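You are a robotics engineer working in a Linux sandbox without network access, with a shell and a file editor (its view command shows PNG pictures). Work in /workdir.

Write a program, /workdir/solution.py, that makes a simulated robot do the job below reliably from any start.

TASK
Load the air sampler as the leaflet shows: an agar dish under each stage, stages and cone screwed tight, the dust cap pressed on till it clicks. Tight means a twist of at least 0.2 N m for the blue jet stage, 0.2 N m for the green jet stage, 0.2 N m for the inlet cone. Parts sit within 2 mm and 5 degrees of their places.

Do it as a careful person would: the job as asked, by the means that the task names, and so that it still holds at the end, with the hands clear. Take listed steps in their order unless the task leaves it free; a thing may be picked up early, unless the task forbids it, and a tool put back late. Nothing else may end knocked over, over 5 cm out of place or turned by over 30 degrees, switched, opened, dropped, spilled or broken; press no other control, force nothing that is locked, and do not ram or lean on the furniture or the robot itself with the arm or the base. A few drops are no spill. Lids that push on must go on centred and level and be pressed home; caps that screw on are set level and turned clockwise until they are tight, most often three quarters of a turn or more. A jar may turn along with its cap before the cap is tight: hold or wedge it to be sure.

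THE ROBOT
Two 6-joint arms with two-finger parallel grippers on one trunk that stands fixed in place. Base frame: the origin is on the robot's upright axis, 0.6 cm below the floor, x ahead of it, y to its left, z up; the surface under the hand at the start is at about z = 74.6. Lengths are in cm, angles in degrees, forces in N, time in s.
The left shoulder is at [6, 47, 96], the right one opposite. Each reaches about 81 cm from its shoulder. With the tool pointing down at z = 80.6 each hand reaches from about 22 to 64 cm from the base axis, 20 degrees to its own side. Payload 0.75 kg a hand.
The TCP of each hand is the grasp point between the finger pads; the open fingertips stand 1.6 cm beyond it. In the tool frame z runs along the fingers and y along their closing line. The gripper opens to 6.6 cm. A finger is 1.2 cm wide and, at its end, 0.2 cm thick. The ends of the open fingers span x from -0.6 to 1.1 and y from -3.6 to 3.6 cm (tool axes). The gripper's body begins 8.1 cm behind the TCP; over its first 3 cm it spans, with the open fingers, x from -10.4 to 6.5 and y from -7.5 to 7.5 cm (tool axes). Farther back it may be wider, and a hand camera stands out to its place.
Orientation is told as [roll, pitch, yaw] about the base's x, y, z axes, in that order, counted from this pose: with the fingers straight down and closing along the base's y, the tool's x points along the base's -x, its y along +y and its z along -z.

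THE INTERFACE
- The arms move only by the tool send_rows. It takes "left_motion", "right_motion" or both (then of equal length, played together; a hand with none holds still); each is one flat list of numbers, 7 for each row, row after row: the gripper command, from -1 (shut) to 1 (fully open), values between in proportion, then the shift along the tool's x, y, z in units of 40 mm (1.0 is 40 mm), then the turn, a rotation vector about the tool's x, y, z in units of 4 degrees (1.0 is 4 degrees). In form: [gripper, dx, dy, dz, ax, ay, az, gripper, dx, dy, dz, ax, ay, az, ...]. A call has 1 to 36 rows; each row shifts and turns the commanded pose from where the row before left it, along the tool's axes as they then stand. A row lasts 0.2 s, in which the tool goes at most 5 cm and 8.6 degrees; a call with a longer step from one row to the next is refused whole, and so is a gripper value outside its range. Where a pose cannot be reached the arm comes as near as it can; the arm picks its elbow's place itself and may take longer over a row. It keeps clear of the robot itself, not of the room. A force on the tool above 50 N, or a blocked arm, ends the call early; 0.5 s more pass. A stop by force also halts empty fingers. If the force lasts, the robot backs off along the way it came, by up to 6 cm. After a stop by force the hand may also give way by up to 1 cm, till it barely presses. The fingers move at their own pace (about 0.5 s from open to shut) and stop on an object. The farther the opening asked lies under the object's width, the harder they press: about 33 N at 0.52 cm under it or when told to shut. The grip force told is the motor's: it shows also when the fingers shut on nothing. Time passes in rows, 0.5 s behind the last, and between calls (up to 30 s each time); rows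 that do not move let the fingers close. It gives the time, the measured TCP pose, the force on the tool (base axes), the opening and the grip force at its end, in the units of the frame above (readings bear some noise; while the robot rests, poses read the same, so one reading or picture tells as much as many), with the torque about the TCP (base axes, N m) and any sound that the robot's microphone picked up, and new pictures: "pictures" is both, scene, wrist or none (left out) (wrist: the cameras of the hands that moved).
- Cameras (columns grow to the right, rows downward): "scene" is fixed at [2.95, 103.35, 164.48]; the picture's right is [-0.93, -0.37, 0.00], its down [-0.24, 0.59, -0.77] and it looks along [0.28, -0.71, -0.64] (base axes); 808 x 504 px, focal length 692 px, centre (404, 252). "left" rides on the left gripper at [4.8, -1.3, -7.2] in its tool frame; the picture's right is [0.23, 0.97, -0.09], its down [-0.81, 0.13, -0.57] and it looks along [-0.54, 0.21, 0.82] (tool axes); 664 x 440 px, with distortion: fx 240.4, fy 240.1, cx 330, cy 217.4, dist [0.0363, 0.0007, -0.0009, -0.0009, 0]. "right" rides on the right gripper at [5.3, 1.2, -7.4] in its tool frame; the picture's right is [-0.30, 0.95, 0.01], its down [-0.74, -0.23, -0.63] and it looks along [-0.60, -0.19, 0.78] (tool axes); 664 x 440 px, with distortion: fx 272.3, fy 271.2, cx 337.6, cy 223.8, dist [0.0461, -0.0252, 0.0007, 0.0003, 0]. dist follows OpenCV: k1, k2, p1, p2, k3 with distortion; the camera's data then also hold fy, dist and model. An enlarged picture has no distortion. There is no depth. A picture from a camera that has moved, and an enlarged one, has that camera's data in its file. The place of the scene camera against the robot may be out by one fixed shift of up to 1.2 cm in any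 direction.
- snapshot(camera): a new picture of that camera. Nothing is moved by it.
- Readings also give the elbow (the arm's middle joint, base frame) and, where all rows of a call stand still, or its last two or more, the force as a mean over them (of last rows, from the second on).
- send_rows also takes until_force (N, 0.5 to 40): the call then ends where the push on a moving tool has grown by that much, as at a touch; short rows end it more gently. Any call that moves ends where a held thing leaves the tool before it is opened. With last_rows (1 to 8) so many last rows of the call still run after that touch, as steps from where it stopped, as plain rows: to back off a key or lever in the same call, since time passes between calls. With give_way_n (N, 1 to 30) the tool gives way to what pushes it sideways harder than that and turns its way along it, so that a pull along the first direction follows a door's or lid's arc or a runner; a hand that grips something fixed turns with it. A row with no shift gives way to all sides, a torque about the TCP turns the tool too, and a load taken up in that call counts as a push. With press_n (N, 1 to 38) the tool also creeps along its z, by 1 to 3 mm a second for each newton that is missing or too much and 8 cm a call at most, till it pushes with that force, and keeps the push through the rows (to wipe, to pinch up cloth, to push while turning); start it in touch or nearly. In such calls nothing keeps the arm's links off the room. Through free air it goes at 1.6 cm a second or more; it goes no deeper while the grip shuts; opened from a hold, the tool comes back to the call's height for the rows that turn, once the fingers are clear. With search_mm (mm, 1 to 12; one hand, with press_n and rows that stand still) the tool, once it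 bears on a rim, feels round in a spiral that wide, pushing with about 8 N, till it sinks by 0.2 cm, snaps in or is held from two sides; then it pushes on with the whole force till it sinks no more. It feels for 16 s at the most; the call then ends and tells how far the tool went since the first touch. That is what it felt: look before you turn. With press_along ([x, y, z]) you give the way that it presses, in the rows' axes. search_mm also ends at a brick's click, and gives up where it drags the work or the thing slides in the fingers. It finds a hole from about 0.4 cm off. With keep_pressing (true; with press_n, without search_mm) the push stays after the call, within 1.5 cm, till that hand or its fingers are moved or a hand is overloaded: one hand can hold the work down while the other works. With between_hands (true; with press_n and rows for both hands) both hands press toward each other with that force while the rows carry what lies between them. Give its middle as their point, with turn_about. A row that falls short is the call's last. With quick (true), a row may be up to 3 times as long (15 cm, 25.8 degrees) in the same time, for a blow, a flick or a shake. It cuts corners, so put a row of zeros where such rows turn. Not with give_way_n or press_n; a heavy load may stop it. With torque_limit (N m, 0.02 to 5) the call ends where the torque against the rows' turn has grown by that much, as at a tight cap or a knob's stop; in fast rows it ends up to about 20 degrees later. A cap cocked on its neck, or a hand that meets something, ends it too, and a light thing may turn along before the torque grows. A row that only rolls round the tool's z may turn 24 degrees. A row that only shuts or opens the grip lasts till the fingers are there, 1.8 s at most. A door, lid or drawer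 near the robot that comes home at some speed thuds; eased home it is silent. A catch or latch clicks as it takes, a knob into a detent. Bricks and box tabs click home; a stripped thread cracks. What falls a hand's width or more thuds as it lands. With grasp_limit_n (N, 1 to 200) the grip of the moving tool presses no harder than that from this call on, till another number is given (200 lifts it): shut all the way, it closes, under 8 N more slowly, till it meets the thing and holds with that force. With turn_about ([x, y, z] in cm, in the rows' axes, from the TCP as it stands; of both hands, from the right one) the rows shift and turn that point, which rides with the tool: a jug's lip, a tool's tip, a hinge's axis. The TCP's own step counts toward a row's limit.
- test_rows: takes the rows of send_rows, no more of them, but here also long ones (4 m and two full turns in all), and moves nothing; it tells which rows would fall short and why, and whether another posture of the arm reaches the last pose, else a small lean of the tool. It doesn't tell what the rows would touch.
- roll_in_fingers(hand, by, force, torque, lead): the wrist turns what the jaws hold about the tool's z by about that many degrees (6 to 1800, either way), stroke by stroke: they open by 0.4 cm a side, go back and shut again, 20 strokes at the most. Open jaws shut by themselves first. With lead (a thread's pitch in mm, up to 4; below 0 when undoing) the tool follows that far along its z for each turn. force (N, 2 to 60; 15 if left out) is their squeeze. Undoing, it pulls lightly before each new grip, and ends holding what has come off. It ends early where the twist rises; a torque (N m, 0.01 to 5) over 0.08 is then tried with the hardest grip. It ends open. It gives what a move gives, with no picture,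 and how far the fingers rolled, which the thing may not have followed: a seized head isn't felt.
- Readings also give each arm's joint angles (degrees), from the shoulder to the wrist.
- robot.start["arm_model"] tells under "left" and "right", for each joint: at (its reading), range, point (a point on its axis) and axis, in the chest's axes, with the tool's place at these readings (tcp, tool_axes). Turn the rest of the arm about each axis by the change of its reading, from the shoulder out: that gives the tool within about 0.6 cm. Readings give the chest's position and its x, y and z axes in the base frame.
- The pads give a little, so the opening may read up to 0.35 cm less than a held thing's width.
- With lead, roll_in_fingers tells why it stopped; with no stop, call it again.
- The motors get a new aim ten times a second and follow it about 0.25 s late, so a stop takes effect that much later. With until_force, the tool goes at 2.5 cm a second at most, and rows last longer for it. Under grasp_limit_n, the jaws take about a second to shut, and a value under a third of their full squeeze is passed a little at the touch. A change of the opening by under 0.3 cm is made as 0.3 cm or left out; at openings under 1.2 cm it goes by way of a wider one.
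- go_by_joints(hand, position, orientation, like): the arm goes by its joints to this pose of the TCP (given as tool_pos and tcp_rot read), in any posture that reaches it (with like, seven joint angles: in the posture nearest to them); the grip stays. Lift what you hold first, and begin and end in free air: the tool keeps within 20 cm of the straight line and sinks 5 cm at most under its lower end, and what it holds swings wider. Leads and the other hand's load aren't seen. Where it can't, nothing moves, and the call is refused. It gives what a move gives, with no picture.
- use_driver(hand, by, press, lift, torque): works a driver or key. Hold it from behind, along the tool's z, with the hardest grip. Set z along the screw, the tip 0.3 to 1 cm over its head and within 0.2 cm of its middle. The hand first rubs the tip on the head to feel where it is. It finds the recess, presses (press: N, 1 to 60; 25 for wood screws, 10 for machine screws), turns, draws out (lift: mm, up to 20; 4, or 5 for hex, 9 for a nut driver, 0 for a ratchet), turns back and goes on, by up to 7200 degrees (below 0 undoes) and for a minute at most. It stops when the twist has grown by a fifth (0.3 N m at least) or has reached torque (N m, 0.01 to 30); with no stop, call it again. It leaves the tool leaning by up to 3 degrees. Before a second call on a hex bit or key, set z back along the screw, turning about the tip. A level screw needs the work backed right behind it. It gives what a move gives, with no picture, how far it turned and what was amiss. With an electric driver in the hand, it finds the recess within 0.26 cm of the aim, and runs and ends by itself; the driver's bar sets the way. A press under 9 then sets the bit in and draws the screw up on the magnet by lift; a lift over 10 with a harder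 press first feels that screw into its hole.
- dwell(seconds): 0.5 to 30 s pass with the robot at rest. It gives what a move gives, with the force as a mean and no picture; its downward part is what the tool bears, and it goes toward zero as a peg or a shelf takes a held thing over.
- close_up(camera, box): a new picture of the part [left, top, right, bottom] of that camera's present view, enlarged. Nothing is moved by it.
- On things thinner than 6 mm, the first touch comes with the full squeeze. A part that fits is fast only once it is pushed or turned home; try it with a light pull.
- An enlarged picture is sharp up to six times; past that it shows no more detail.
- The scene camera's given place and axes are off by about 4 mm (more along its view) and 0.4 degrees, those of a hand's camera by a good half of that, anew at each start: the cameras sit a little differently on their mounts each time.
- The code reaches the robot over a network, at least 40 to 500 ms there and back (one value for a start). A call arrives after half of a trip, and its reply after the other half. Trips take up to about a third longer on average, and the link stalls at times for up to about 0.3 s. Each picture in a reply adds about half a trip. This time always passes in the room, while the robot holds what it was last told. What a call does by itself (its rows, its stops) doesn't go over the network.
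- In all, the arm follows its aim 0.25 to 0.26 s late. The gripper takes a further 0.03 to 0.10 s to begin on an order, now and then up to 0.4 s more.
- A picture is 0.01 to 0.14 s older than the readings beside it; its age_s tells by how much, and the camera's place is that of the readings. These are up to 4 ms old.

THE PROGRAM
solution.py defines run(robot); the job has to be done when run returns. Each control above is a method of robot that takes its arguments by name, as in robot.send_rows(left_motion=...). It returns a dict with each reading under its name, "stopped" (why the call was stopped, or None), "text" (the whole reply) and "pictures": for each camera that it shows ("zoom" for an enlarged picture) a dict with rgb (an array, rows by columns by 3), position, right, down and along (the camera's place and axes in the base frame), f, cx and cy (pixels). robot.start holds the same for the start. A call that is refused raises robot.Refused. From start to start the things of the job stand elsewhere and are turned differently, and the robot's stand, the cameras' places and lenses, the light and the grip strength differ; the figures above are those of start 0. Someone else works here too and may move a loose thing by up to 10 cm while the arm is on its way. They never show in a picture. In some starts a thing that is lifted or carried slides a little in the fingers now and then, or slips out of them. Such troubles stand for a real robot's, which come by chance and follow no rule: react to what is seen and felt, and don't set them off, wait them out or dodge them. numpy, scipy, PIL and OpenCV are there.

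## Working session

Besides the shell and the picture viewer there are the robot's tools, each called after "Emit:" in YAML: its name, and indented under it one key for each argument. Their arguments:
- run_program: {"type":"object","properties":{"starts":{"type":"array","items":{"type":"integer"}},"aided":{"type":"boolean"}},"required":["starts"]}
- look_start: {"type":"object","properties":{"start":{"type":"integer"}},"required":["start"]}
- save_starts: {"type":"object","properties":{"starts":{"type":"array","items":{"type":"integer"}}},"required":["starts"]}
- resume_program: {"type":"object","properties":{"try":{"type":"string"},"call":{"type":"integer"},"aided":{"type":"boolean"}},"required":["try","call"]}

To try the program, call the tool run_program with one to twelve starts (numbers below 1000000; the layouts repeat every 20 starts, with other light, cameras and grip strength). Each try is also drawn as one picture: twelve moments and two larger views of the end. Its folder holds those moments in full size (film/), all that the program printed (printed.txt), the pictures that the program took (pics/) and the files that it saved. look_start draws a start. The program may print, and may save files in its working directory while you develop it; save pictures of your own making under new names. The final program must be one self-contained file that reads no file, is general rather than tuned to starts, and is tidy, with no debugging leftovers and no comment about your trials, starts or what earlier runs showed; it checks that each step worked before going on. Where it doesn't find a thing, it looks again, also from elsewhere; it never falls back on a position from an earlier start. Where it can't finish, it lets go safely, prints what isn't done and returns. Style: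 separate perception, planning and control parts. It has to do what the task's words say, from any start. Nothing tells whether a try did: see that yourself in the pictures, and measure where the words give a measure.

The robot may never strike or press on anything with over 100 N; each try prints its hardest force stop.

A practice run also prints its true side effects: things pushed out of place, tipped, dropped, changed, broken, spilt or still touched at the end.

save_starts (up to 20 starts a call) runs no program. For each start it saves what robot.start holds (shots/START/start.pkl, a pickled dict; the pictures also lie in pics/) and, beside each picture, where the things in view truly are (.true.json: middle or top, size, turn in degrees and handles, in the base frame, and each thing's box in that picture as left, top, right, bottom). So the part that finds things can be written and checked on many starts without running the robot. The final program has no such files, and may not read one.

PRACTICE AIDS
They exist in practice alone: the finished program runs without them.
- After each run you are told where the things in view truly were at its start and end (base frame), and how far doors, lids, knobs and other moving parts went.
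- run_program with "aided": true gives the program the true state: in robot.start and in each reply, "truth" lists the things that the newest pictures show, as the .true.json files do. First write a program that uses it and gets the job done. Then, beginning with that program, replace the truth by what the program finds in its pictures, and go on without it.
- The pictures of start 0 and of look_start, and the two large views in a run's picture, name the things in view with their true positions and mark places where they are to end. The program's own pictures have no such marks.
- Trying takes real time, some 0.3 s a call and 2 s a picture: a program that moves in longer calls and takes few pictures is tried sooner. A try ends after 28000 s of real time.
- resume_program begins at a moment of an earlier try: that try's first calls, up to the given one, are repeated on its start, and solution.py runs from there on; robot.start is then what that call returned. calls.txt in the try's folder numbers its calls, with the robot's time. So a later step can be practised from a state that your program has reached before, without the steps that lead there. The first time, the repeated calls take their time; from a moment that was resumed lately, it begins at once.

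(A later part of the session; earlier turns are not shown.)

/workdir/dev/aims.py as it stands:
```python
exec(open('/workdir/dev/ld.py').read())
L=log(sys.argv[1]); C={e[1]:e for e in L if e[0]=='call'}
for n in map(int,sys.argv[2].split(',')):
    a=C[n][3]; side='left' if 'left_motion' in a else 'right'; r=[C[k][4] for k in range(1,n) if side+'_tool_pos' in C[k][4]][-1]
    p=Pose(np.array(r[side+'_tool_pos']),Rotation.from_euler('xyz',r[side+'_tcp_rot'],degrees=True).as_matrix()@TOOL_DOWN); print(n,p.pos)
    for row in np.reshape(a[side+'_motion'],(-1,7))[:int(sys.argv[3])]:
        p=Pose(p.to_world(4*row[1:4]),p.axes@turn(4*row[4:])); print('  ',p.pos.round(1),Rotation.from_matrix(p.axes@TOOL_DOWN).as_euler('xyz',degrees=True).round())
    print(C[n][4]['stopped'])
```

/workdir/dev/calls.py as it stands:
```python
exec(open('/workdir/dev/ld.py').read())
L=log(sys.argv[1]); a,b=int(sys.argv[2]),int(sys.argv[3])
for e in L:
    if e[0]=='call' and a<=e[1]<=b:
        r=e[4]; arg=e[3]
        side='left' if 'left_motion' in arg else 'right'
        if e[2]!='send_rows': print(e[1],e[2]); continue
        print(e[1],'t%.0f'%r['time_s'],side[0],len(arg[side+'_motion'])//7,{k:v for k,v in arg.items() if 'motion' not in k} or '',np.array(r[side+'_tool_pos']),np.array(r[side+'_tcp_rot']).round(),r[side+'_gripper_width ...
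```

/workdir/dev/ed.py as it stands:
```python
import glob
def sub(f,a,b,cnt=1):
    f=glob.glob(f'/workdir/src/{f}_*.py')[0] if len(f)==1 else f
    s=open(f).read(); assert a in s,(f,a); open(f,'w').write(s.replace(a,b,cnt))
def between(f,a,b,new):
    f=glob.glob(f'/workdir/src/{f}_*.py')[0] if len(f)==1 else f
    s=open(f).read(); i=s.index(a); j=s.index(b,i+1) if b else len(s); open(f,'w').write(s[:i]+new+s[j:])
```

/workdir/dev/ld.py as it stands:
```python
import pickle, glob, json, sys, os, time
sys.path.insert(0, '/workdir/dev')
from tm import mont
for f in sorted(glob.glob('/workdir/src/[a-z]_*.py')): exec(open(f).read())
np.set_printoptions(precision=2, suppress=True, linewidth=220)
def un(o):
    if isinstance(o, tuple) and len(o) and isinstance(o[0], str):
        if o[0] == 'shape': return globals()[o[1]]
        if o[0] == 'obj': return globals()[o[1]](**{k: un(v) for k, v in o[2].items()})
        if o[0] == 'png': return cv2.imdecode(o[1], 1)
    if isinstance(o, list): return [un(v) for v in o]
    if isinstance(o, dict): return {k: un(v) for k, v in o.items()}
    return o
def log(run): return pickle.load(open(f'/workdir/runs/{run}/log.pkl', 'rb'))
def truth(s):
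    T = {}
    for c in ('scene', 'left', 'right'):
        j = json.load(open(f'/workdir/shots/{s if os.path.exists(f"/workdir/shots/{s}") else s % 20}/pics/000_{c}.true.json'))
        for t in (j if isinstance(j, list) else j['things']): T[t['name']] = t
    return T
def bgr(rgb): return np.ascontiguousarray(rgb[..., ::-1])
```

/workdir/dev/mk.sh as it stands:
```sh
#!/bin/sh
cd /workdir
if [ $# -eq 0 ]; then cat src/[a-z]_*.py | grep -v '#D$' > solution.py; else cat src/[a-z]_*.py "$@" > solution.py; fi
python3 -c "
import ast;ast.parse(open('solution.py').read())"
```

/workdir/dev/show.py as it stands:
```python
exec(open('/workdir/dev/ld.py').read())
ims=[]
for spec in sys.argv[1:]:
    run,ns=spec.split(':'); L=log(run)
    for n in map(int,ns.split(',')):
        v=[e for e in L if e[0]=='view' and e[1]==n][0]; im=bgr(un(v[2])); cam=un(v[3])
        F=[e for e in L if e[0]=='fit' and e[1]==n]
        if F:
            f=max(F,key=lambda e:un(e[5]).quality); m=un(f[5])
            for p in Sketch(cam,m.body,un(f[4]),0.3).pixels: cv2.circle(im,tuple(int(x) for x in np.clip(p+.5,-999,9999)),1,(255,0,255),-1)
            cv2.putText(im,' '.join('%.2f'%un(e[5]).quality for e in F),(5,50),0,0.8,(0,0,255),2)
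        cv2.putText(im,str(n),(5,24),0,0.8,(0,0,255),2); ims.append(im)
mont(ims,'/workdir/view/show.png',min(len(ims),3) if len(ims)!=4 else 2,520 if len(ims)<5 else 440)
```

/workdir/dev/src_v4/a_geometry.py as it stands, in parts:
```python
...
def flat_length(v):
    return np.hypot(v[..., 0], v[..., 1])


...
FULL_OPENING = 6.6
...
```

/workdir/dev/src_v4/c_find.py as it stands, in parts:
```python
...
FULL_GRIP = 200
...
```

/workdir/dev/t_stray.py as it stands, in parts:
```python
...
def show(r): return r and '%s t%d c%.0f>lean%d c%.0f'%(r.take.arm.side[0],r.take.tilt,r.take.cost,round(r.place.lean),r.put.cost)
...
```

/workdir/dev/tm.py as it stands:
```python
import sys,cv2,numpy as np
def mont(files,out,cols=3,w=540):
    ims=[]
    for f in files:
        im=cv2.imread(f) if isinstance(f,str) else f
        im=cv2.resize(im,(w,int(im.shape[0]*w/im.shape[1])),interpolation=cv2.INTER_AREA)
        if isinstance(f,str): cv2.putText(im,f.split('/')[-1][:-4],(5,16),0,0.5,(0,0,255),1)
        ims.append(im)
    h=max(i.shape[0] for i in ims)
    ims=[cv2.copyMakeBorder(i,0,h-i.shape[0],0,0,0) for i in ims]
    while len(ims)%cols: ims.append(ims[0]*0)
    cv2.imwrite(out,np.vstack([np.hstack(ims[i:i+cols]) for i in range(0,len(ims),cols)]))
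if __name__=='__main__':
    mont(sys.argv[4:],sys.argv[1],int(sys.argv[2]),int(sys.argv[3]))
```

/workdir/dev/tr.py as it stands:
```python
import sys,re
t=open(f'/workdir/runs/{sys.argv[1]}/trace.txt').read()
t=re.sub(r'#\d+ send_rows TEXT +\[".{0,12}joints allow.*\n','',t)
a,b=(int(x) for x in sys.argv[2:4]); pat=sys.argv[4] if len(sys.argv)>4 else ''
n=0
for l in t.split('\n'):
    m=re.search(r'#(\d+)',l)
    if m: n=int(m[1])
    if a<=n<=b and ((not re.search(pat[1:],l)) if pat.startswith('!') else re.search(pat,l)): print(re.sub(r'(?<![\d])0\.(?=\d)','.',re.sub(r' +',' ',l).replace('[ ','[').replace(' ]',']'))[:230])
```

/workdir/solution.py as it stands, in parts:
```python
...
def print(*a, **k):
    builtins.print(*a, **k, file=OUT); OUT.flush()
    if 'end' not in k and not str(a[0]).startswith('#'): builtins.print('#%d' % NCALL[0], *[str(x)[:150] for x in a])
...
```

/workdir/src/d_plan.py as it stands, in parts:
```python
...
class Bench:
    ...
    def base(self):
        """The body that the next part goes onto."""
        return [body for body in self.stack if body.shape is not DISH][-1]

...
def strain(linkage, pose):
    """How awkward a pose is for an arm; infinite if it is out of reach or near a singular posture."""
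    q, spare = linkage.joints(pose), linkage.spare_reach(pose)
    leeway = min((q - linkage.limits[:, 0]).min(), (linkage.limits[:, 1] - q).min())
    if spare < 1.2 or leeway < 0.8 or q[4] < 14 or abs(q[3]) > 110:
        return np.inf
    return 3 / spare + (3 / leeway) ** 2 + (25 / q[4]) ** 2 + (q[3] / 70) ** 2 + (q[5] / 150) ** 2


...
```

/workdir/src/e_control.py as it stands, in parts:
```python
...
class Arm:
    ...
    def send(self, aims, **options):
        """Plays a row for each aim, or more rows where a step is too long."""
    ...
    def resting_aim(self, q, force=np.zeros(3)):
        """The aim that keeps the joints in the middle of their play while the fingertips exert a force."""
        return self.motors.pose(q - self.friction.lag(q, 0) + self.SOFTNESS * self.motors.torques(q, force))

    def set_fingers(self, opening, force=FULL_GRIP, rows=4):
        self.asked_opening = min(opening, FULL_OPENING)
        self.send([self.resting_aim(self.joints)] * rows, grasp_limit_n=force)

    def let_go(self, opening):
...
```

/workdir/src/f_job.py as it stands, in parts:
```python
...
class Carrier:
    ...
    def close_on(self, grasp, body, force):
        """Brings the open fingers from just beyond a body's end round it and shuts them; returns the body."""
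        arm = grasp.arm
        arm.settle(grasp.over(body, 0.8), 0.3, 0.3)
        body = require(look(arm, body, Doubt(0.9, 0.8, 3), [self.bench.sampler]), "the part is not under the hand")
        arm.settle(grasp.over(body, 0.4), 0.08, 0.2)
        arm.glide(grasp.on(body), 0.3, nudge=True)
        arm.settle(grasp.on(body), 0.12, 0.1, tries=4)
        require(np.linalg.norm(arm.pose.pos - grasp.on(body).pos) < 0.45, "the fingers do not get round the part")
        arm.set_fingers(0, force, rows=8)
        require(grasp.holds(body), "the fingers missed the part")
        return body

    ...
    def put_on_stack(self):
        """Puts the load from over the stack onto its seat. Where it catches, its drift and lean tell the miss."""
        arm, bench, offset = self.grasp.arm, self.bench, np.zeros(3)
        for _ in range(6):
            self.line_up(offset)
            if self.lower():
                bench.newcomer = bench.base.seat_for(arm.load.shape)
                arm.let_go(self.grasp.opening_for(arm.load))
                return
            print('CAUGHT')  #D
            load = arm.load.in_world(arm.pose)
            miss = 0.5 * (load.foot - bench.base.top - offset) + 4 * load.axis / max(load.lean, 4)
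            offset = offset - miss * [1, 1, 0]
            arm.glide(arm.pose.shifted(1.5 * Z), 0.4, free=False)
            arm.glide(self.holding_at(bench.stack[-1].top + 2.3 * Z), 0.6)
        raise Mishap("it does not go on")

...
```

```bash
cd /workdir && python3 - <<'E'
exec(open('/workdir/dev/ed.py').read())
sub('e','''    def set_fingers(self, opening, force=FULL_GRIP, rows=4):
        self.asked_opening = min(opening, FULL_OPENING)
        self.send([self.resting_aim(self.joints)] * rows, grasp_limit_n=force)
''','''    def shut(self, force):
        self.asked_opening = 0
        self.send([self.aim] * 8, grasp_limit_n=force)

    def set_fingers(self, opening, rows=4):
        self.asked_opening = min(opening, FULL_OPENING)
        self.send([self.resting_aim(self.joints)] * rows, grasp_limit_n=FULL_GRIP)
''')
sub('f','arm.set_fingers(0, force, rows=8)','arm.shut(force)')
sub('f','''            miss = 0.5 * (load.foot - bench.base.top - offset) + 4 * load.axis / max(load.lean, 4)
            offset = offset - miss * [1, 1, 0]
''','''            miss = (0.5 * (load.foot - bench.base.top - offset) + 4 * load.axis / max(load.lean, 4)) * [1, 1, 0]
            offset = offset - miss / max(flat_length(miss) / 0.15, 1)
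''')
sub('d','return 3 / spare + ','return 1.5 / spare + (2 / spare) ** 2 + ')
E
sh dev/mk.sh dev/hooks.py; python3 dev/t_plan.py stack; grep -n "1.5 / spare" src/d_plan.py | awk '{print length($0)}'
```

```text
44 0 [12]:None [12]:(18, 90) [18]:None [18]:(18, 90) [18]:None [24]:(24, 90) [24]:(24, 90)
48 0 [18]:None [24]:(28, 90) [24]:None [24]:(28, 90) [24]:None [28]:(36, 90) [28]:(36, 90)
52 0 [28]:None [28]:(36, 90) [28]:None [28]:(32, 60) [32]:None [32]:(36, 60) [32]:(36, 60)
55 0 [32]:None [32]:(36, 60) [36]:None [36]:(40, 60) [36]:None [40]:(44, 60) [40]:(44, 60)
58 0 [40]:None [40]:(44, 60) [40]:None [40]:(48, 60) [44]:None [44]:(48, 60) [44]:(48, 60)
55 6 [24]:None [24]:(28, 90) [24]:None [24]:(32, 90) [24]:None [28]:(36, 90) [28]:(40, 90)
37 48 [12]:None [12]:(0, 200) [12]:None [12]:(0, 200) [12]:None [12]:(0, 200) [12]:(0, 200)
123
```

```bash
cd /workdir && python3 - <<'E'
exec(open('/workdir/dev/ed.py').read())
sub('d','return 1.5 / spare + (2 / spare) ** 2 + ','return (3 / spare) ** 2 + ')
E
sh dev/mk.sh dev/hooks.py; python3 dev/t_plan.py stack
```

```text
44 0 [12]:None [12]:(18, 90) [18]:None [18]:(24, 90) [18]:None [24]:(28, 90) [24]:(28, 90)
48 0 [18]:None [24]:(28, 90) [24]:None [24]:(32, 90) [24]:None [28]:(36, 90) [28]:(36, 90)
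52 0 [28]:None [28]:(32, 60) [28]:None [28]:(32, 60) [32]:None [32]:(40, 60) [32]:(40, 60)
55 0 [32]:None [32]:(40, 60) [36]:None [36]:(40, 60) [36]:None [40]:(44, 60) [40]:(44, 60)
58 0 [40]:None [40]:(48, 60) [40]:None [40]:(48, 60) [44]:None [44]:(48, 60) [44]:(48, 60)
55 6 [24]:None [24]:(32, 90) [24]:None [24]:(32, 90) [24]:None [28]:(40, 90) [28]:(40, 90)
37 48 [12]:None [12]:(0, 200) [12]:None [12]:(0, 200) [12]:None [12]:(0, 200) [12]:(0, 200)
```

Emit:
run_program:
  starts: [305,307,309,312,313,314,315,316,317,318,319,327]

```text
start 305: the simulator could not run this start; take another

start 307: the simulator could not run this start; take another

start 309: the simulator could not run this start; take another

start 312: the simulator could not run this start; take another

start 313: the simulator could not run this start; take another

start 314: the simulator could not run this start; take another

start 315: the simulator could not run this start; take another

start 316: the simulator could not run this start; take another

start 317: the simulator could not run this start; take another

start 318: the simulator could not run this start; take another

start 319: the simulator could not run this start; take another

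start 327: the simulator could not run this start; take another
```

```bash
cd /workdir; df -h /workdir /tmp | cat; du -sh runs; ls -la runs | tail -5; python3 -c "import ast;ast.parse(open('solution.py').read());print('ok')"; wc -l solution.py; free -g; nproc
```

```text
Filesystem      Size  Used Avail Use% Mounted on
/dev/vda        252G   11G   71G  13% /
/dev/vda        252G   11G   71G  13% /
8.8G	runs
drwxr-xr-x  4 agent agent 4096 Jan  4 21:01 029_start307
drwxr-xr-x  4 agent agent 4096 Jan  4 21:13 029_start308
drwxr-xr-x  4 agent agent 4096 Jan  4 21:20 029_start309
drwxr-xr-x  4 agent agent 4096 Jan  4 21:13 029_start310
drwxr-xr-x  4 agent agent 4096 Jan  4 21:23 029_start311
ok
2161 solution.py
               total        used        free      shared  buff/cache   available
Mem:               3           0           2           0           0           3
Swap:              0           0           0
2
```

Emit:
run_program:
  starts: [305,307,309,312,313,314,315,316,317,318,319,327]

```text
start 305: the program ran to its end; ended at 1397 s after 688 calls; force stops 0; side effects: none; picture: runs/031_start305/film.png
truly, at the start (base frame, cm): red agar dish middle [58.4, 7.7, 74.2], turned 68.0 degrees; yellow agar dish middle [54.9, 14.7, 74.2], turned 130.0 degrees; brown agar dish middle [38.3, 25.0, 74.2], turned 2.0 degrees; blue jet stage middle [40.2, -5.5, 75.3], turned -130.0 degrees; green jet stage middle [56.5, -22.7, 75.3], turned -7.0 degrees; inlet cone middle [33.1, 14.0, 76.2], turned 138.0 degrees; orange dust cap middle [45.0, 30.8, 74.3], turned -58.0 degrees
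truly, at the end (base frame, cm): yellow agar dish middle [44.4, 14.2, 84.2], turned -148.0 degrees; brown agar dish middle [44.3, 14.2, 86.9], turned 18.0 degrees; blue jet stage middle [44.4, 14.2, 82.0], turned 107.0 degrees; green jet stage middle [44.4, 14.2, 84.8], turned 9.0 degrees; inlet cone middle [44.4, 14.2, 88.5], turned -73.0 degrees; orange dust cap middle [44.4, 14.2, 90.9], turned 27.0 degrees; crusted electrode middle [54.7, -82.3, 74.3], turned -77.0 degrees
#688 The sampler is loaded.

start 307: the program ran to its end; ended at 1446 s after 816 calls; force stops 0; side effects: none; picture: runs/031_start307/film.png
truly, at the start (base frame, cm): yellow agar dish middle [58.2, 35.0, 74.7], turned 122.0 degrees; red agar dish middle [42.2, 23.3, 74.7], turned 0.0 degrees; brown agar dish middle [41.7, 36.1, 74.7], turned -100.0 degrees; blue jet stage middle [40.2, -2.1, 75.8], turned 161.0 degrees; green jet stage middle [36.9, -13.2, 75.8], turned 110.0 degrees; inlet cone middle [62.1, 2.9, 76.7], turned -150.0 degrees; orange dust cap middle [60.9, 14.7, 74.8], turned -148.0 degrees
truly, at the end (base frame, cm): yellow agar dish middle [50.6, 10.5, 81.7], turned 67.0 degrees; red agar dish middle [50.6, 10.4, 84.4], turned 74.0 degrees; brown agar dish middle [50.5, 10.5, 87.1], turned 129.0 degrees; blue jet stage middle [50.6, 10.5, 82.3], turned 53.0 degrees; green jet stage middle [50.6, 10.5, 85.0], turned 39.0 degrees; inlet cone middle [50.6, 10.5, 88.7], turned 142.0 degrees; orange dust cap middle [50.6, 10.5, 91.0], turned -97.0 degrees
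#136 CAUGHT
#775 CAUGHT
#816 The sampler is loaded.

start 309: the program ran to its end; ended at 1889 s after 990 calls; force stops 0; side effects: none; picture: runs/031_start309/film.png
truly, at the start (base frame, cm): red agar dish middle [35.6, -2.4, 74.3], turned -70.0 degrees; brown agar dish middle [49.0, 15.6, 74.3], turned 157.0 degrees; yellow agar dish middle [72.7, -28.6, 74.3], turned -139.0 degrees; blue jet stage middle [52.3, -23.8, 75.4], turned 89.0 degrees; green jet stage middle [45.9, -35.3, 75.4], turned -127.0 degrees; inlet cone middle [62.9, -2.3, 76.4], turned -93.0 degrees; orange dust cap middle [40.5, 25.0, 74.4], turned 46.0 degrees
truly, at the end (base frame, cm): red agar dish middle [48.8, -5.7, 81.7], turned -110.0 degrees; brown agar dish middle [48.7, -5.8, 84.5], turned -137.0 degrees; yellow agar dish middle [48.8, -5.7, 87.4], turned -111.0 degrees; blue jet stage middle [48.8, -5.8, 82.3], turned -141.0 degrees; green jet stage middle [48.8, -5.8, 85.2], turned 148.0 degrees; inlet cone middle [48.8, -5.8, 89.0], turned 71.0 degrees; orange dust cap middle [48.8, -5.8, 91.4], turned 149.0 degrees
#128 red agar dish: it is not on its seat
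#140 red agar dish: the part has moved
#153 red agar dish: the part has moved
#462 green jet stage: stopped in row 8 (right hand): the held thing left the tool; the commanded pose is now the measured one
#990 The sampler is loaded.

start 312: the program ran to its end; ended at 1474 s after 835 calls; force stops 0; side effects: none; picture: runs/031_start312/film.png
truly, at the start (base frame, cm): brown agar dish middle [44.0, 14.2, 73.7], turned 109.0 degrees; yellow agar dish middle [57.4, 1.7, 73.7], turned 63.0 degrees; red agar dish middle [33.5, -1.4, 73.7], turned 146.0 degrees; blue jet stage middle [35.6, -27.0, 74.8], turned 22.0 degrees; green jet stage middle [46.5, -44.0, 74.8], turned 62.0 degrees; inlet cone middle [58.2, -19.4, 75.8], turned -20.0 degrees; orange dust cap middle [53.4, -35.9, 73.8], turned 31.0 degrees
truly, at the end (base frame, cm): brown agar dish middle [45.4, -11.9, 80.9], turned 0.0 degrees; yellow agar dish middle [45.5, -12.0, 83.6], turned 79.0 degrees; red agar dish middle [45.5, -12.0, 86.3], turned 179.0 degrees; blue jet stage middle [45.5, -12.0, 81.5], turned -18.0 degrees; green jet stage middle [45.5, -12.0, 84.2], turned 55.0 degrees; inlet cone middle [45.5, -12.0, 87.9], turned -177.0 degrees; orange dust cap middle [45.5, -12.0, 90.2], turned 145.0 degrees
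#120 blue jet stage: the part is not under the hand
#152 CAUGHT
#336 green jet stage: stopped in row 5 (right hand): the held thing left the tool; the commanded pose is now the measured one
#478 inlet cone: stopped in row 5 (right hand): the held thing left the tool; the commanded pose is now the measured one
#795 CAUGHT
#835 The sampler is loaded.

start 313: the program ran to its end; ended at 1456 s after 761 calls; force stops 0; side effects: none; picture: runs/031_start313/film.png
truly, at the start (base frame, cm): brown agar dish middle [58.8, 1.8, 75.0], turned -70.0 degrees; yellow agar dish middle [36.2, -41.1, 75.0], turned 41.0 degrees; red agar dish middle [37.7, 3.2, 75.0], turned 113.0 degrees; blue jet stage middle [49.8, -26.0, 76.0], turned -80.0 degrees; green jet stage middle [61.1, -25.3, 76.0], turned 127.0 degrees; inlet cone middle [38.2, -21.3, 76.9], turned -153.0 degrees; orange dust cap middle [53.7, 23.5, 75.1], turned -153.0 degrees
truly, at the end (base frame, cm): brown agar dish middle [50.5, -7.3, 81.6], turned -49.0 degrees; red agar dish middle [50.6, -7.3, 86.7], turned 116.0 degrees; blue jet stage middle [50.5, -7.3, 82.2], turned 168.0 degrees; green jet stage middle [50.5, -7.3, 84.8], turned -31.0 degrees; inlet cone middle [50.5, -7.3, 88.2], turned 105.0 degrees; orange dust cap middle [50.5, -7.3, 90.4], turned -97.0 degrees
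#761 The sampler is loaded.

start 314: the program ran to its end; ended at 399 s after 183 calls; force stops 11, the hardest at 50 N; side effects: none; picture: runs/031_start314/film.png
truly, at the start (base frame, cm): red agar dish middle [45.3, 24.3, 74.5], turned 96.0 degrees; yellow agar dish middle [66.5, -32.9, 74.5], turned -4.0 degrees; brown agar dish middle [47.6, 17.4, 74.5], turned -98.0 degrees; blue jet stage middle [43.2, -7.3, 75.6], turned 79.0 degrees; green jet stage middle [31.6, -22.0, 75.6], turned 161.0 degrees; inlet cone middle [64.8, -1.7, 76.6], turned -143.0 degrees; orange dust cap middle [60.5, 23.7, 74.7], turned -102.0 degrees
truly, at the end (base frame, cm): red agar dish middle [30.0, 3.3, 74.5], turned 60.0 degrees; yellow agar dish middle [66.5, -32.9, 74.5], turned -4.0 degrees; brown agar dish middle [29.9, -9.0, 74.5], turned 137.0 degrees; blue jet stage middle [43.2, -7.3, 75.6], turned 79.0 degrees; green jet stage middle [31.6, -22.0, 75.6], turned 161.0 degrees; inlet cone middle [45.5, 11.0, 76.6], turned -74.0 degrees; orange dust cap middle [60.5, 23.7, 74.7], turned -102.0 degrees
#160 inlet cone: stopped in row 7 (left hand): the force on the tool passed its limit at 50 N (the readings are from after the stop); the commanded pose is
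#161 inlet cone: stopped in row 5 (left hand): the force on the tool passed its limit at 50 N (the readings are from after the stop); the commanded pose is
#162 inlet cone: stopped in row 5 (left hand): the force on the tool passed its limit at 50 N (the readings are from after the stop); the commanded pose is
#163 inlet cone: stopped in row 4 (left hand): the force on the tool passed its limit at 50 N (the readings are from after the stop); the commanded pose is
#164 inlet cone: stopped in row 5 (left hand): the force on the tool passed its limit at 50 N (the readings are from after the stop); the commanded pose is
#165 inlet cone: stopped in row 5 (left hand): the force on the tool passed its limit at 50 N (the readings are from after the stop); the commanded pose is
#166 inlet cone: stopped in row 5 (left hand): the force on the tool passed its limit at 50 N (the readings are from after the stop); the commanded pose is
#167 inlet cone: stopped in row 5 (left hand): the force on the tool passed its limit at 50 N (the readings are from after the stop); the commanded pose is
#167 Stopped: trouble with the inlet cone.
#168 hands: stopped in row 6 (left hand): the force on the tool passed its limit at 50 N (the readings are from after the stop); the commanded pose is now 
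#169 hands: stopped in row 5 (left hand): the force on the tool passed its limit at 50 N (the readings are from after the stop); the commanded pose is now 
#170 hands: stopped in row 6 (left hand): the arm was blocked; the commanded pose is now the measured one
#171 hands: stopped in row 6 (left hand): the force on the tool passed its limit at 50 N (the readings are from after the stop); the commanded pose is now 
#172 hands: stopped in row 7 (left hand): the arm was blocked; the commanded pose is now the measured one
#173 hands: stopped in row 8 (left hand): the arm was blocked; the commanded pose is now the measured one
#183 Not done: red agar dish, blue jet stage, yellow agar dish, green jet stage, brown agar dish, inlet cone, dust cap.

start 315: the program ran to its end; ended at 1211 s after 684 calls; force stops 0; side effects: none; picture: runs/031_start315/film.png
truly, at the start (base frame, cm): red agar dish middle [48.4, 9.5, 75.5], turned -174.0 degrees; yellow agar dish middle [50.1, 24.9, 75.5], turned 167.0 degrees; brown agar dish middle [52.2, -17.8, 75.5], turned 91.0 degrees; blue jet stage middle [62.1, 4.4, 76.6], turned -85.0 degrees; green jet stage middle [33.5, -31.2, 76.6], turned -126.0 degrees; inlet cone middle [34.3, -4.8, 77.7], turned 14.0 degrees; orange dust cap middle [60.5, -18.3, 75.6], turned 51.0 degrees
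truly, at the end (base frame, cm): red agar dish middle [45.6, -7.0, 83.1], turned -126.0 degrees; blue jet stage middle [45.7, -7.0, 83.7], turned 137.0 degrees; green jet stage middle [45.7, -7.0, 86.6], turned 24.0 degrees; inlet cone middle [45.7, -7.0, 90.5], turned -60.0 degrees; orange dust cap middle [45.7, -7.0, 93.0], turned 52.0 degrees
#684 The sampler is loaded.

start 316: the program ran to its end; ended at 1204 s after 676 calls; force stops 0; side effects: none; picture: runs/031_start316/film.png
truly, at the start (base frame, cm): red agar dish middle [33.5, 20.8, 74.7], turned 22.0 degrees; yellow agar dish middle [56.4, 24.7, 74.7], turned 120.0 degrees; brown agar dish middle [67.7, 32.7, 74.7], turned -95.0 degrees; blue jet stage middle [61.4, -24.1, 75.9], turned -151.0 degrees; green jet stage middle [52.6, -11.2, 75.9], turned 8.0 degrees; inlet cone middle [38.3, -1.4, 76.8], turned 13.0 degrees; orange dust cap middle [54.4, 14.4, 74.9], turned 171.0 degrees; crusted electrode middle [50.4, -92.3, 74.9], turned -82.0 degrees
truly, at the end (base frame, cm): red agar dish middle [48.5, 4.6, 82.0], turned 121.0 degrees; yellow agar dish middle [48.4, 4.7, 84.8], turned 149.0 degrees; brown agar dish middle [48.4, 4.7, 87.6], turned -127.0 degrees; blue jet stage middle [48.4, 4.7, 82.7], turned 100.0 degrees; green jet stage middle [48.4, 4.7, 85.4], turned 157.0 degrees; inlet cone middle [48.4, 4.7, 89.2], turned 167.0 degrees; orange dust cap middle [48.4, 4.7, 91.6], turned -129.0 degrees
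#676 The sampler is loaded.

start 317: the program ran to its end; ended at 1175 s after 638 calls; force stops 0; side effects: none; picture: runs/031_start317/film.png
truly, at the start (base frame, cm): brown agar dish middle [43.8, -37.3, 74.1], turned -85.0 degrees; yellow agar dish middle [53.8, 21.8, 74.1], turned -29.0 degrees; red agar dish middle [56.7, -9.6, 74.1], turned -36.0 degrees; blue jet stage middle [52.2, -37.6, 75.1], turned 29.0 degrees; green jet stage middle [60.0, -20.4, 75.1], turned -50.0 degrees; inlet cone middle [44.2, -29.9, 76.0], turned -90.0 degrees; orange dust cap middle [58.9, 29.5, 74.2], turned -25.0 degrees
truly, at the end (base frame, cm): yellow agar dish middle [44.6, -9.5, 83.5], turned -125.0 degrees; blue jet stage middle [44.6, -9.5, 81.5], turned -117.0 degrees; green jet stage middle [44.6, -9.5, 84.1], turned -140.0 degrees; inlet cone middle [44.6, -9.5, 87.6], turned 108.0 degrees; orange dust cap middle [44.6, -9.5, 89.8], turned -133.0 degrees
#638 The sampler is loaded.

start 318: the program ran to its end; ended at 1555 s after 822 calls; force stops 0; side effects: none; picture: runs/031_start318/film.png
truly, at the start (base frame, cm): brown agar dish middle [47.2, 36.9, 74.4], turned -141.0 degrees; yellow agar dish middle [27.1, -17.9, 74.4], turned -83.0 degrees; red agar dish middle [53.6, 19.2, 74.4], turned -20.0 degrees; blue jet stage middle [38.4, -19.9, 75.5], turned -94.0 degrees; green jet stage middle [51.1, -28.8, 75.5], turned 176.0 degrees; inlet cone middle [56.1, -12.5, 76.5], turned -128.0 degrees; orange dust cap middle [60.4, 10.1, 74.5], turned -151.0 degrees
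truly, at the end (base frame, cm): brown agar dish middle [47.8, -0.5, 81.5], turned -77.0 degrees; red agar dish middle [47.7, -0.4, 87.0], turned 10.0 degrees; blue jet stage middle [47.8, -0.4, 82.1], turned -106.0 degrees; green jet stage middle [47.8, -0.4, 84.9], turned -156.0 degrees; inlet cone middle [47.8, -0.4, 88.6], turned -43.0 degrees; orange dust cap middle [47.8, -0.4, 90.9], turned -156.0 degrees
#822 The sampler is loaded.

start 319: the program ran to its end; ended at 1230 s after 657 calls; force stops 0; side effects: none; picture: runs/031_start319/film.png
truly, at the start (base frame, cm): red agar dish middle [57.8, -23.0, 74.2], turned 64.0 degrees; yellow agar dish middle [33.3, -7.2, 74.2], turned 67.0 degrees; brown agar dish middle [62.3, 15.2, 74.2], turned 132.0 degrees; blue jet stage middle [62.1, -1.3, 75.4], turned -142.0 degrees; green jet stage middle [39.2, -27.4, 75.4], turned -5.0 degrees; inlet cone middle [29.3, -22.8, 76.4], turned 96.0 degrees; orange dust cap middle [42.3, 7.3, 74.4], turned 103.0 degrees
truly, at the end (base frame, cm): yellow agar dish middle [44.9, -9.3, 84.6], turned 136.0 degrees; brown agar dish middle [44.9, -9.4, 87.4], turned 68.0 degrees; blue jet stage middle [44.8, -9.4, 82.4], turned -77.0 degrees; green jet stage middle [44.8, -9.4, 85.2], turned -31.0 degrees; inlet cone middle [44.8, -9.4, 89.1], turned 56.0 degrees; orange dust cap middle [44.8, -9.4, 91.5], turned 114.0 degrees
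#657 The sampler is loaded.

start 327: the program ran to its end; ended at 1418 s after 811 calls; force stops 0; side effects: none; picture: runs/031_start327/film.png
truly, at the start (base frame, cm): yellow agar dish middle [58.2, 35.0, 74.7], turned 122.0 degrees; red agar dish middle [42.2, 23.3, 74.7], turned 0.0 degrees; brown agar dish middle [41.7, 36.1, 74.7], turned -100.0 degrees; blue jet stage middle [40.2, -2.1, 75.8], turned 161.0 degrees; green jet stage middle [36.9, -13.2, 75.8], turned 110.0 degrees; inlet cone middle [62.1, 2.9, 76.7], turned -150.0 degrees; orange dust cap middle [60.9, 14.7, 74.8], turned -148.0 degrees
truly, at the end (base frame, cm): yellow agar dish middle [50.6, 10.6, 81.7], turned 67.0 degrees; red agar dish middle [50.5, 10.5, 84.4], turned 64.0 degrees; brown agar dish middle [50.6, 10.4, 87.1], turned 129.0 degrees; blue jet stage middle [50.6, 10.5, 82.3], turned 63.0 degrees; green jet stage middle [50.6, 10.5, 85.0], turned 36.0 degrees; inlet cone middle [50.6, 10.5, 88.7], turned 137.0 degrees; orange dust cap middle [50.6, 10.5, 91.0], turned -97.0 degrees
#364 green jet stage: stopped in row 3 (left hand): the held thing left the tool; the commanded pose is now the measured one
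#811 The sampler is loaded.
```

```bash
cd /workdir && cp -r src dev/src_v5; python3 dev/tr.py 031_start314 0 185 '!look' | cut -c1-200 | tail -48 | head -34; python3 dev/calls.py 031_start314 145 176 | cut -c1-150
```

```text
#85 brown agar dish [47.36 16.58 74.53] 12.13 .33
#85 inlet cone [64.19 -1.21 74.7] -174.37 .04
#85 dust cap [59.87 23.17 74.54] 29.55 1.48
#90 RELAY red agar dish left 24 -99.01 [29.67 2.27 73.78] .00 3.68
#106 down foot-ref [-.09 .01 .04] tilt [-.02 -.07] F [-8. 10. 2.] T [-.2 -.18 .2] w 5.08 6.7
#107 down foot-ref [-.01 -.03 -.02] tilt [.17 -.12] F [-7. 8. 3.] T [.16 .18 -.04] w 5.08 6.5
#108 down foot-ref [-.01 -.12 .14] tilt [.06 .27] F [2. -2. 3.] T [.19 .21 -.18] w 5.08 6.6
#109 down foot-ref [.04 -.14 .34] tilt [.1 .09] F [-6. 8. 6.] T [.12 .04 .01] w 5.08 6.6
#110 down foot-ref [.18 -.36 .71] tilt [-.21 .54] F [-8. 9. 9.] T [-.06 -.01 .11] w 5.08 6.6
#117 RELAY brown agar dish left 24 35.65 [30.05 -9.72 73.78] .00 3.52
#132 down foot-ref [.01 .11 -.14] tilt [-.13 -.16] F [-7. 12. 3.] T [-.01 -.08 -.01] w 5.09 6.6
#133 down foot-ref [.08 -.02 -.02] tilt [-.14 .03] F [-2. 5. 4.] T [.29 .22 -.13] w 5.09 6.8
#134 down foot-ref [.02 .04 -.05] tilt [.04 -.15] F [-8. 15. 4.] T [-.23 -.16 .17] w 5.09 6.5
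#135 down foot-ref [.08 -.1 .35] tilt [-.23 .22] F [-4. 6. 7.] T [.29 .09 -.14] w 5.09 6.5
#136 down foot-ref [.01 -.18 .66] tilt [.21 .55] F [-8. 13. 8.] T [-.16 .05 .09] w 5.09 6.8
#143 RELAY inlet cone left 60 -48.25 [29.29 14.26 73.78] .00 50.05
#160 send_rows STOP stopped in row 7 (left hand): the force on the tool passed its limit at 50 N (the readings are from after the stop); the commanded pose is now the measured one []
inlet cone: stopped in row 7 (left hand): the force on the tool passed its limit at 50 N (the readings are from after the stop); the commanded pose is now the measured one
#161 send_rows STOP stopped in row 5 (left hand): the force on the tool passed its limit at 50 N (the readings are from after the stop); the commanded pose is now the measured one []
inlet cone: stopped in row 5 (left hand): the force on the tool passed its limit at 50 N (the readings are from after the stop); the commanded pose is now the measured one
#162 send_rows STOP stopped in row 5 (left hand): the force on the tool passed its limit at 50 N (the readings are from after the stop); the commanded pose is now the measured one []
inlet cone: stopped in row 5 (left hand): the force on the tool passed its limit at 50 N (the readings are from after the stop); the commanded pose is now the measured one
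#163 send_rows STOP stopped in row 4 (left hand): the force on the tool passed its limit at 50 N (the readings are from after the stop); the commanded pose is now the measured one []
inlet cone: stopped in row 4 (left hand): the force on the tool passed its limit at 50 N (the readings are from after the stop); the commanded pose is now the measured one
#164 send_rows STOP stopped in row 5 (left hand): the force on the tool passed its limit at 50 N (the readings are from after the stop); the commanded pose is now the measured one []
inlet cone: stopped in row 5 (left hand): the force on the tool passed its limit at 50 N (the readings are from after the stop); the commanded pose is now the measured one
#165 send_rows STOP stopped in row 5 (left hand): the force on the tool passed its limit at 50 N (the readings are from after the stop); the commanded pose is now the measured one []
inlet cone: stopped in row 5 (left hand): the force on the tool passed its limit at 50 N (the readings are from after the stop); the commanded pose is now the measured one
#166 send_rows STOP stopped in row 5 (left hand): the force on the tool passed its limit at 50 N (the readings are from after the stop); the commanded pose is now the measured one []
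inlet cone: stopped in row 5 (left hand): the force on the tool passed its limit at 50 N (the readings are from after the stop); the commanded pose is now the measured one
#167 send_rows STOP stopped in row 5 (left hand): the force on the tool passed its limit at 50 N (the readings are from after the stop); the commanded pose is now the measured one []
inlet cone: stopped in row 5 (left hand): the force on the tool passed its limit at 50 N (the readings are from after the stop); the commanded pose is now the measured one
Stopped: trouble with the inlet cone.
#168 send_rows STOP stopped in row 6 (left hand): the force on the tool passed its limit at 50 N (the readings are from after the stop); the commanded pose is now the measured one []
145 t316 l 19  [61.45  3.68 86.08] [ -6. -61. -43.] 3.79 0.0 [ 4. -2. -4.] [-0.12  0.15 -0.29]  
146 close_up
147 t320 l 10  [64.95  0.5  84.68] [ -6. -60. -43.] 3.79 0.0 [-14.   8.   5.] [-0.06 -0.16  0.18]  
148 t322 l 8  [64.79  0.32 81.73] [ -6. -61. -43.] 3.79 0.1 [-1.  1.  4.] [ 0.09  0.16 -0.27]  
149 close_up
150 t324 l 5  [64.62  0.14 80.95] [ -6. -61. -43.] 3.79 0.0 [-8.  5.  6.] [-0.04  0.16 -0.15]  
151 t326 l 4  [64.5   0.04 80.81] [ -6. -60. -43.] 3.79 0.0 [11. -5. -8.] [ 0.06  0.18 -0.27]  
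152 t327 l 4  [64.42  0.26 80.38] [ -6. -60. -43.] 3.79 0.1 [-1. -0. -5.] [-0.08 -0.17  0.25]  
153 t328 l 5  [64.44  0.15 80.57] [ -6. -60. -43.] 3.79 0.1 [ 2. -0. -5.] [-0.07  0.22 -0.15]  
154 t330 l 5  [64.69  0.11 81.06] [ -6. -61. -43.] 3.79 0.1 [-0. -1. -4.] [ 0.03 -0.11  0.03]  
155 t332 l 6  [64.74 -0.07 80.7 ] [ -6. -61. -43.] 3.79 0.0 [-13.   6.   8.] [-0.06 -0.01  0.04]  
156 t333 l 4  [64.69 -0.01 80.22] [ -6. -61. -43.] 3.8 0.4 [-12.   5.   8.] [-0.07 -0.11  0.24]  
157 t336 l 8 {'grasp_limit_n': 200} [64.7   0.01 80.2 ] [ -6. -61. -43.] 2.42 32.9 [-8.  4.  6.] [-0.15 -0.22  0.3 ]  
158 t338 l 8  [64.22  0.34 80.28] [ -6. -59. -43.] 2.42 33.1 [ 20. -10. -21.] [-0.14 -0.21  0.27]  
159 close_up
160 t340 l 36  [63.59  0.78 80.34] [ -6. -55. -43.] 2.42 33.1 [-4.  3.  2.] [ 0.06  0.15 -0.13] stopped in row 7 (left hand): the force on the tool pa
161 t342 l 36  [63.34  0.92 80.45] [ -6. -55. -44.] 2.42 33.3 [ 3. -2. -1.] [ 0.18  0.26 -0.23] stopped in row 5 (left hand): the force on the tool pa
162 t344 l 36  [63.09  1.14 80.39] [ -6. -53. -44.] 2.42 32.9 [-7.  3.  2.] [ 0.18  0.28 -0.27] stopped in row 5 (left hand): the force on the tool pa
163 t346 l 36  [62.88  1.29 80.52] [ -6. -52. -44.] 2.42 33.8 [-4.  2.  1.] [ 0.18  0.23 -0.2 ] stopped in row 4 (left hand): the force on the tool pa
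164 t348 l 36  [62.75  1.48 80.48] [ -6. -51. -44.] 2.42 32.7 [0. 0. 0.] [ 0.22  0.28 -0.21] stopped in row 5 (left hand): the force on the tool passe
165 t350 l 36  [62.4   1.74 80.49] [ -6. -49. -43.] 2.41 33.3 [-1.  0.  1.] [ 0.25  0.26 -0.16] stopped in row 5 (left hand): the force on the tool pa
166 t352 l 36  [62.12  1.85 80.54] [ -6. -48. -43.] 2.41 33.3 [ 2. -1. -0.] [ 0.23  0.29 -0.2 ] stopped in row 5 (left hand): the force on the tool pa
167 t354 l 36  [61.86  2.01 80.55] [ -6. -47. -44.] 2.41 32.6 [ 6. -4. -1.] [ 0.2   0.29 -0.16] stopped in row 5 (left hand): the force on the tool pa
168 t356 l 36  [61.41  2.45 80.43] [ -6. -44. -43.] 2.4 32.5 [12. -6.  1.] [ 0.18  0.34 -0.19] stopped in row 6 (left hand): the force on the tool pas
169 t358 l 36  [61.03  2.76 80.49] [ -6. -42. -44.] 2.4 32.8 [ 7. -4. -1.] [ 0.29  0.21 -0.13] stopped in row 5 (left hand): the force on the tool pas
170 t360 l 36  [60.55  3.3  80.65] [ -7. -39. -44.] 2.39 33.0 [ 7. -5.  0.] [ 0.19  0.38 -0.1 ] stopped in row 6 (left hand): the arm was blocked; the
171 t362 l 36  [59.97  3.71 80.71] [ -7. -36. -44.] 2.38 33.4 [ 8. -5. -0.] [ 0.25  0.28 -0.12] stopped in row 6 (left hand): the force on the tool pa
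172 t365 l 36  [59.2   4.2  81.43] [ -8. -32. -44.] 2.38 32.6 [ 7. -4. -2.] [-0.01  0.08  0.  ] stopped in row 7 (left hand): the arm was blocked; the
173 t367 l 36  [58.38  4.63 82.95] [ -8. -28. -43.] 2.38 33.0 [11. -8. -1.] [ 0.24  0.22 -0.06] stopped in row 8 (left hand): the arm was blocked; the
174 t375 l 36  [47.22  8.84 83.76] [ 12. -39.  13.] 2.38 32.4 [ 12. -16.  -9.] [-0.18  0.12 -0.04]  
175 t378 l 11  [45.24  8.92 83.47] [ -5. -56.  35.] 2.38 33.0 [ 2. -4. -1.] [0.17 0.11 0.28]  
176 close_up
```

View /workdir/runs/031_start314/film.png

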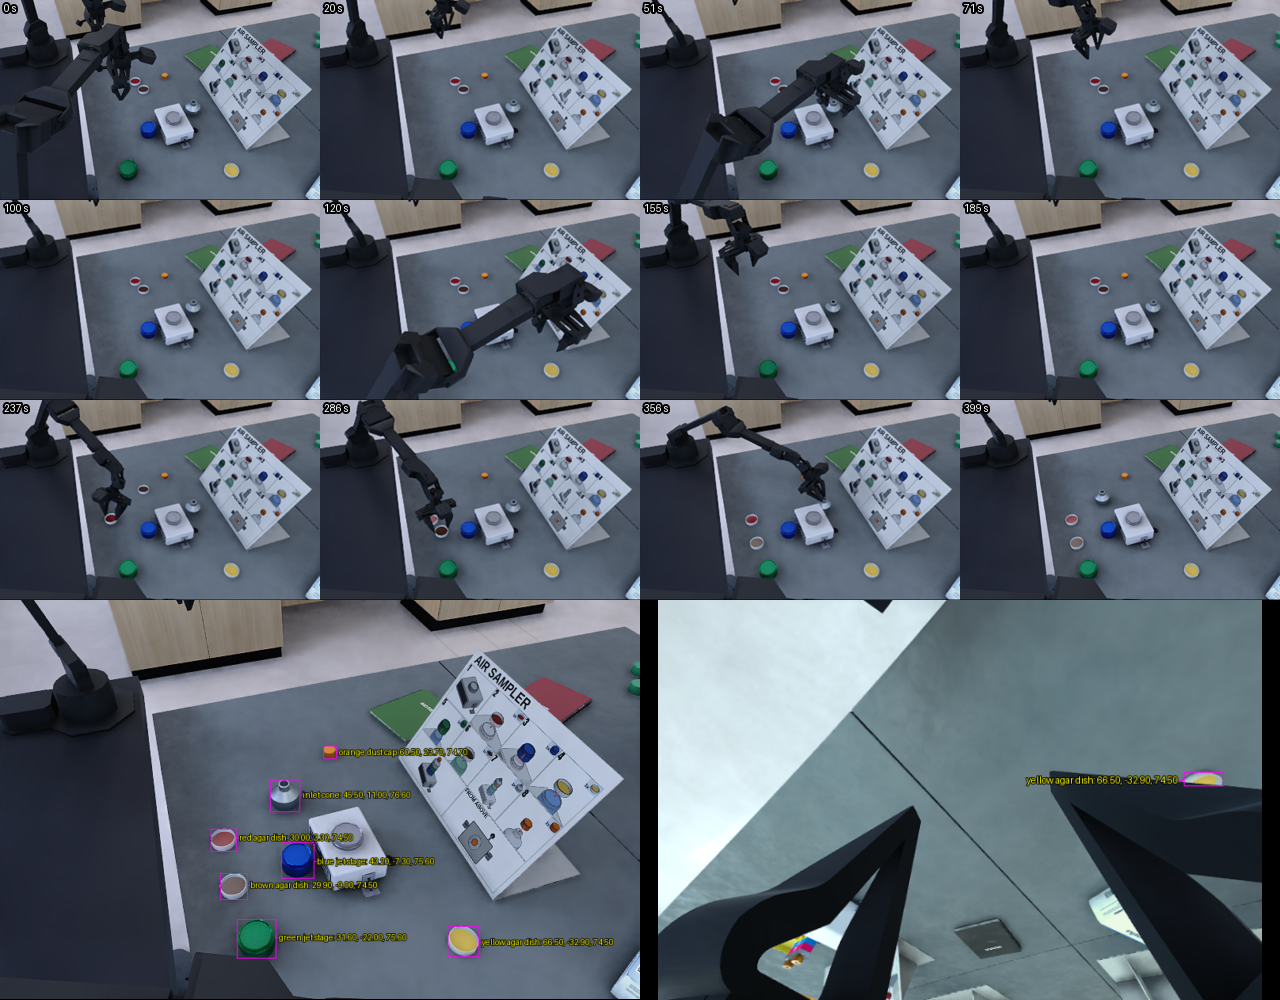

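```bash
cd /workdir && python3 dev/show.py 031_start314:139,146,149,159; ls runs/031_start314/film; python3 dev/aims.py 031_start314 158,160,161 9 | cut -c1-100; python3 - <<'E'
exec(open('/workdir/dev/ld.py').read())
L=log('031_start314'); C={e[1]:e for e in L if e[0]=='call'}
for n in (147,148,150,156,157,158,160,161,165,170,173,174): print(n,C[n][4]['left_joint angles'],C[n][4]['left_elbow'])
E
```

```text
00_0s.png
01_20s.png
02_51s.png
03_71s.png
04_100s.png
05_120s.png
06_155s.png
07_185s.png
08_237s.png
09_286s.png
10_356s.png
11_399s.png
158 [64.7   0.01 80.2 ]
   [65.  -0.4 82.5] [ -6. -62. -43.]
   [65.  -0.4 83.4] [ -6. -62. -43.]
   [65.  -0.4 83.9] [ -6. -62. -43.]
   [65.  -0.4 84.4] [ -6. -62. -43.]
   [65.  -0.4 84.9] [ -6. -62. -43.]
   [65.  -0.4 85.4] [ -6. -62. -43.]
   [65.  -0.4 85.4] [ -6. -62. -43.]
   [65.  -0.4 85.4] [ -6. -62. -43.]
None
160 [64.22  0.34 80.28]
   [63.8  0.6 78.3] [ -6. -58. -43.]
   [63.9  0.5 80. ] [ -6. -58. -43.]
   [63.9  0.5 81.3] [ -6. -58. -43.]
   [63.9  0.5 82.6] [ -6. -58. -43.]
   [63.9  0.5 83.9] [ -6. -58. -43.]
   [64.   0.4 85.3] [ -6. -58. -43.]
   [64.   0.4 86.6] [ -6. -58. -43.]
   [63.7  0.7 87. ] [ -5. -57. -45.]
   [63.3  0.8 87.5] [ -3. -55. -48.]
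stopped in row 7 (left hand): the force on the tool passed its limit at 50 N (the readings are from 
161 [63.59  0.78 80.34]
   [64.3  0.4 84.7] [ -5. -59. -44.]
   [64.3  0.4 86.4] [ -5. -59. -44.]
   [64.2  0.3 87.6] [ -5. -59. -44.]
   [64.1  0.4 88.9] [ -5. -59. -44.]
   [64.   0.4 90.2] [ -5. -59. -44.]
   [64.   0.4 91.7] [ -5. -59. -44.]
   [64.   0.5 92.9] [ -5. -59. -44.]
   [63.1  0.3 93.7] [ -7. -57. -42.]
   [62.4  0.3 93.7] [ -8. -55. -40.]
stopped in row 5 (left hand): the force on the tool passed its limit at 50 N (the readings are from 
147 [34.8, 64.2, 0.0, 43.6, 47.2, 18.1, -50.0] [30.28, 30.11, 103.7]
148 [35.0, 67.4, 0.0, 43.3, 55.6, 15.8, -58.8] [30.62, 29.79, 102.0]
150 [35.3, 68.4, 0.0, 42.7, 55.7, 15.5, -58.5] [30.61, 29.6, 101.51]
156 [35.3, 69.7, 0.0, 41.6, 56.7, 15.3, -59.5] [30.6, 29.52, 100.8]
157 [35.4, 69.7, 0.0, 41.5, 55.7, 15.3, -58.5] [30.6, 29.52, 100.8]
158 [35.4, 68.1, 0.0, 43.7, 52.2, 16.0, -55.0] [30.5, 29.59, 101.68]
160 [35.4, 66.4, 0.0, 45.0, 42.3, 18.7, -45.4] [30.3, 29.71, 102.6]
161 [35.4, 65.6, 0.0, 46.1, 41.5, 19.0, -44.9] [30.3, 29.71, 102.98]
165 [35.5, 63.5, 0.0, 47.0, 30.1, 24.1, -33.2] [29.99, 29.89, 104.01]
170 [35.3, 61.6, 0.0, 45.7, 20.3, 37.0, -23.4] [29.89, 30.1, 105.01]
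173 [35.7, 60.0, 0.0, 40.4, 13.9, 53.8, -14.8] [29.49, 30.09, 105.91]
174 [56.1, 49.2, 0.0, 64.6, -43.2, 70.4, 89.6] [20.78, 24.91, 111.1]Traceback (most recent call last):
  File "/workdir/dev/show.py", line 6, in <module>
    v=[e for e in L if e[0]=='view' and e[1]==n][0]; im=bgr(un(v[2])); cam=un(v[3])
      ~~~~~~~~~~~~~~~~~~~~~~~~~~~~~~~~~~~~~~~~~~^^^
IndexError: list index out of range
```

View /workdir/view/show.png

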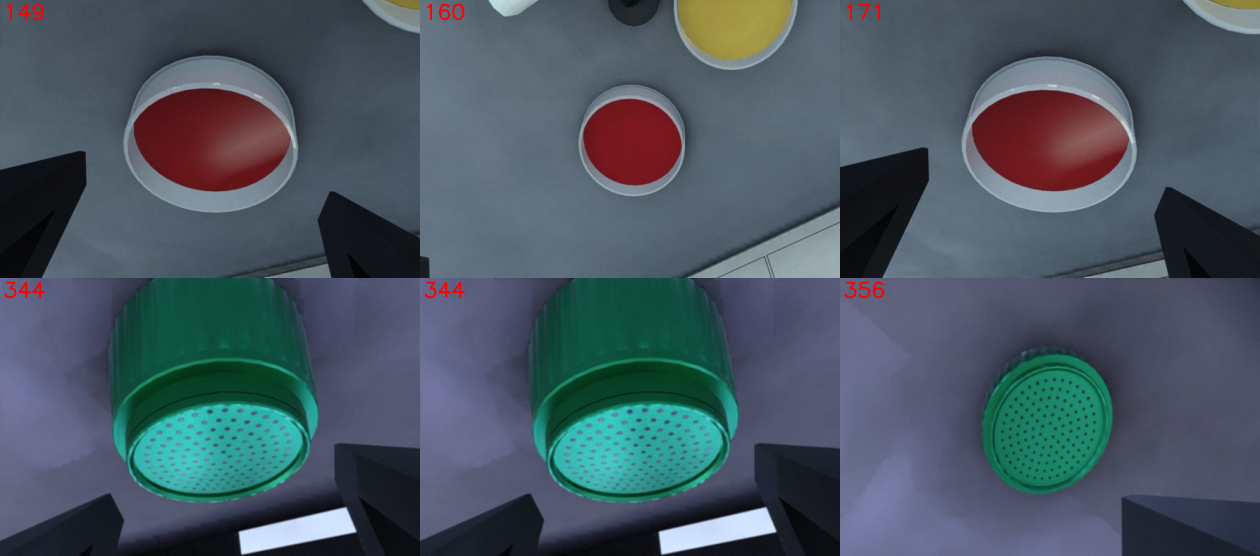

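```bash
cd /workdir && python3 - <<'E'
exec(open('/workdir/dev/ld.py').read())
L=log('031_start314'); print([e[1] for e in L if e[0]=='view' and 137<e[1]<180])
E
python3 dev/show.py 031_start314:140,146,149,159; python3 - <<'E'
import cv2,numpy as np
a=cv2.imread('/workdir/view/show.png'); b=cv2.imread('/workdir/runs/031_start314/film/10_356s.png'); print(a.shape,b.shape)
h,w=b.shape[:2]; c=b[int(.18*h):int(.72*h),int(.38*w):int(.72*w)]; c=cv2.resize(c,(int(c.shape[1]*278/c.shape[0]),278),interpolation=cv2.INTER_CUBIC)
a[278:556,420:420+c.shape[1]]=c; cv2.imwrite('/workdir/view/show.png',a)
E
```

```text
[141, 142, 143, 146, 149, 159, 176, 177]
(556, 1260, 3) (400, 640, 3)Traceback (most recent call last):
  File "/workdir/dev/show.py", line 6, in <module>
    v=[e for e in L if e[0]=='view' and e[1]==n][0]; im=bgr(un(v[2])); cam=un(v[3])
      ~~~~~~~~~~~~~~~~~~~~~~~~~~~~~~~~~~~~~~~~~~^^^
IndexError: list index out of range
```

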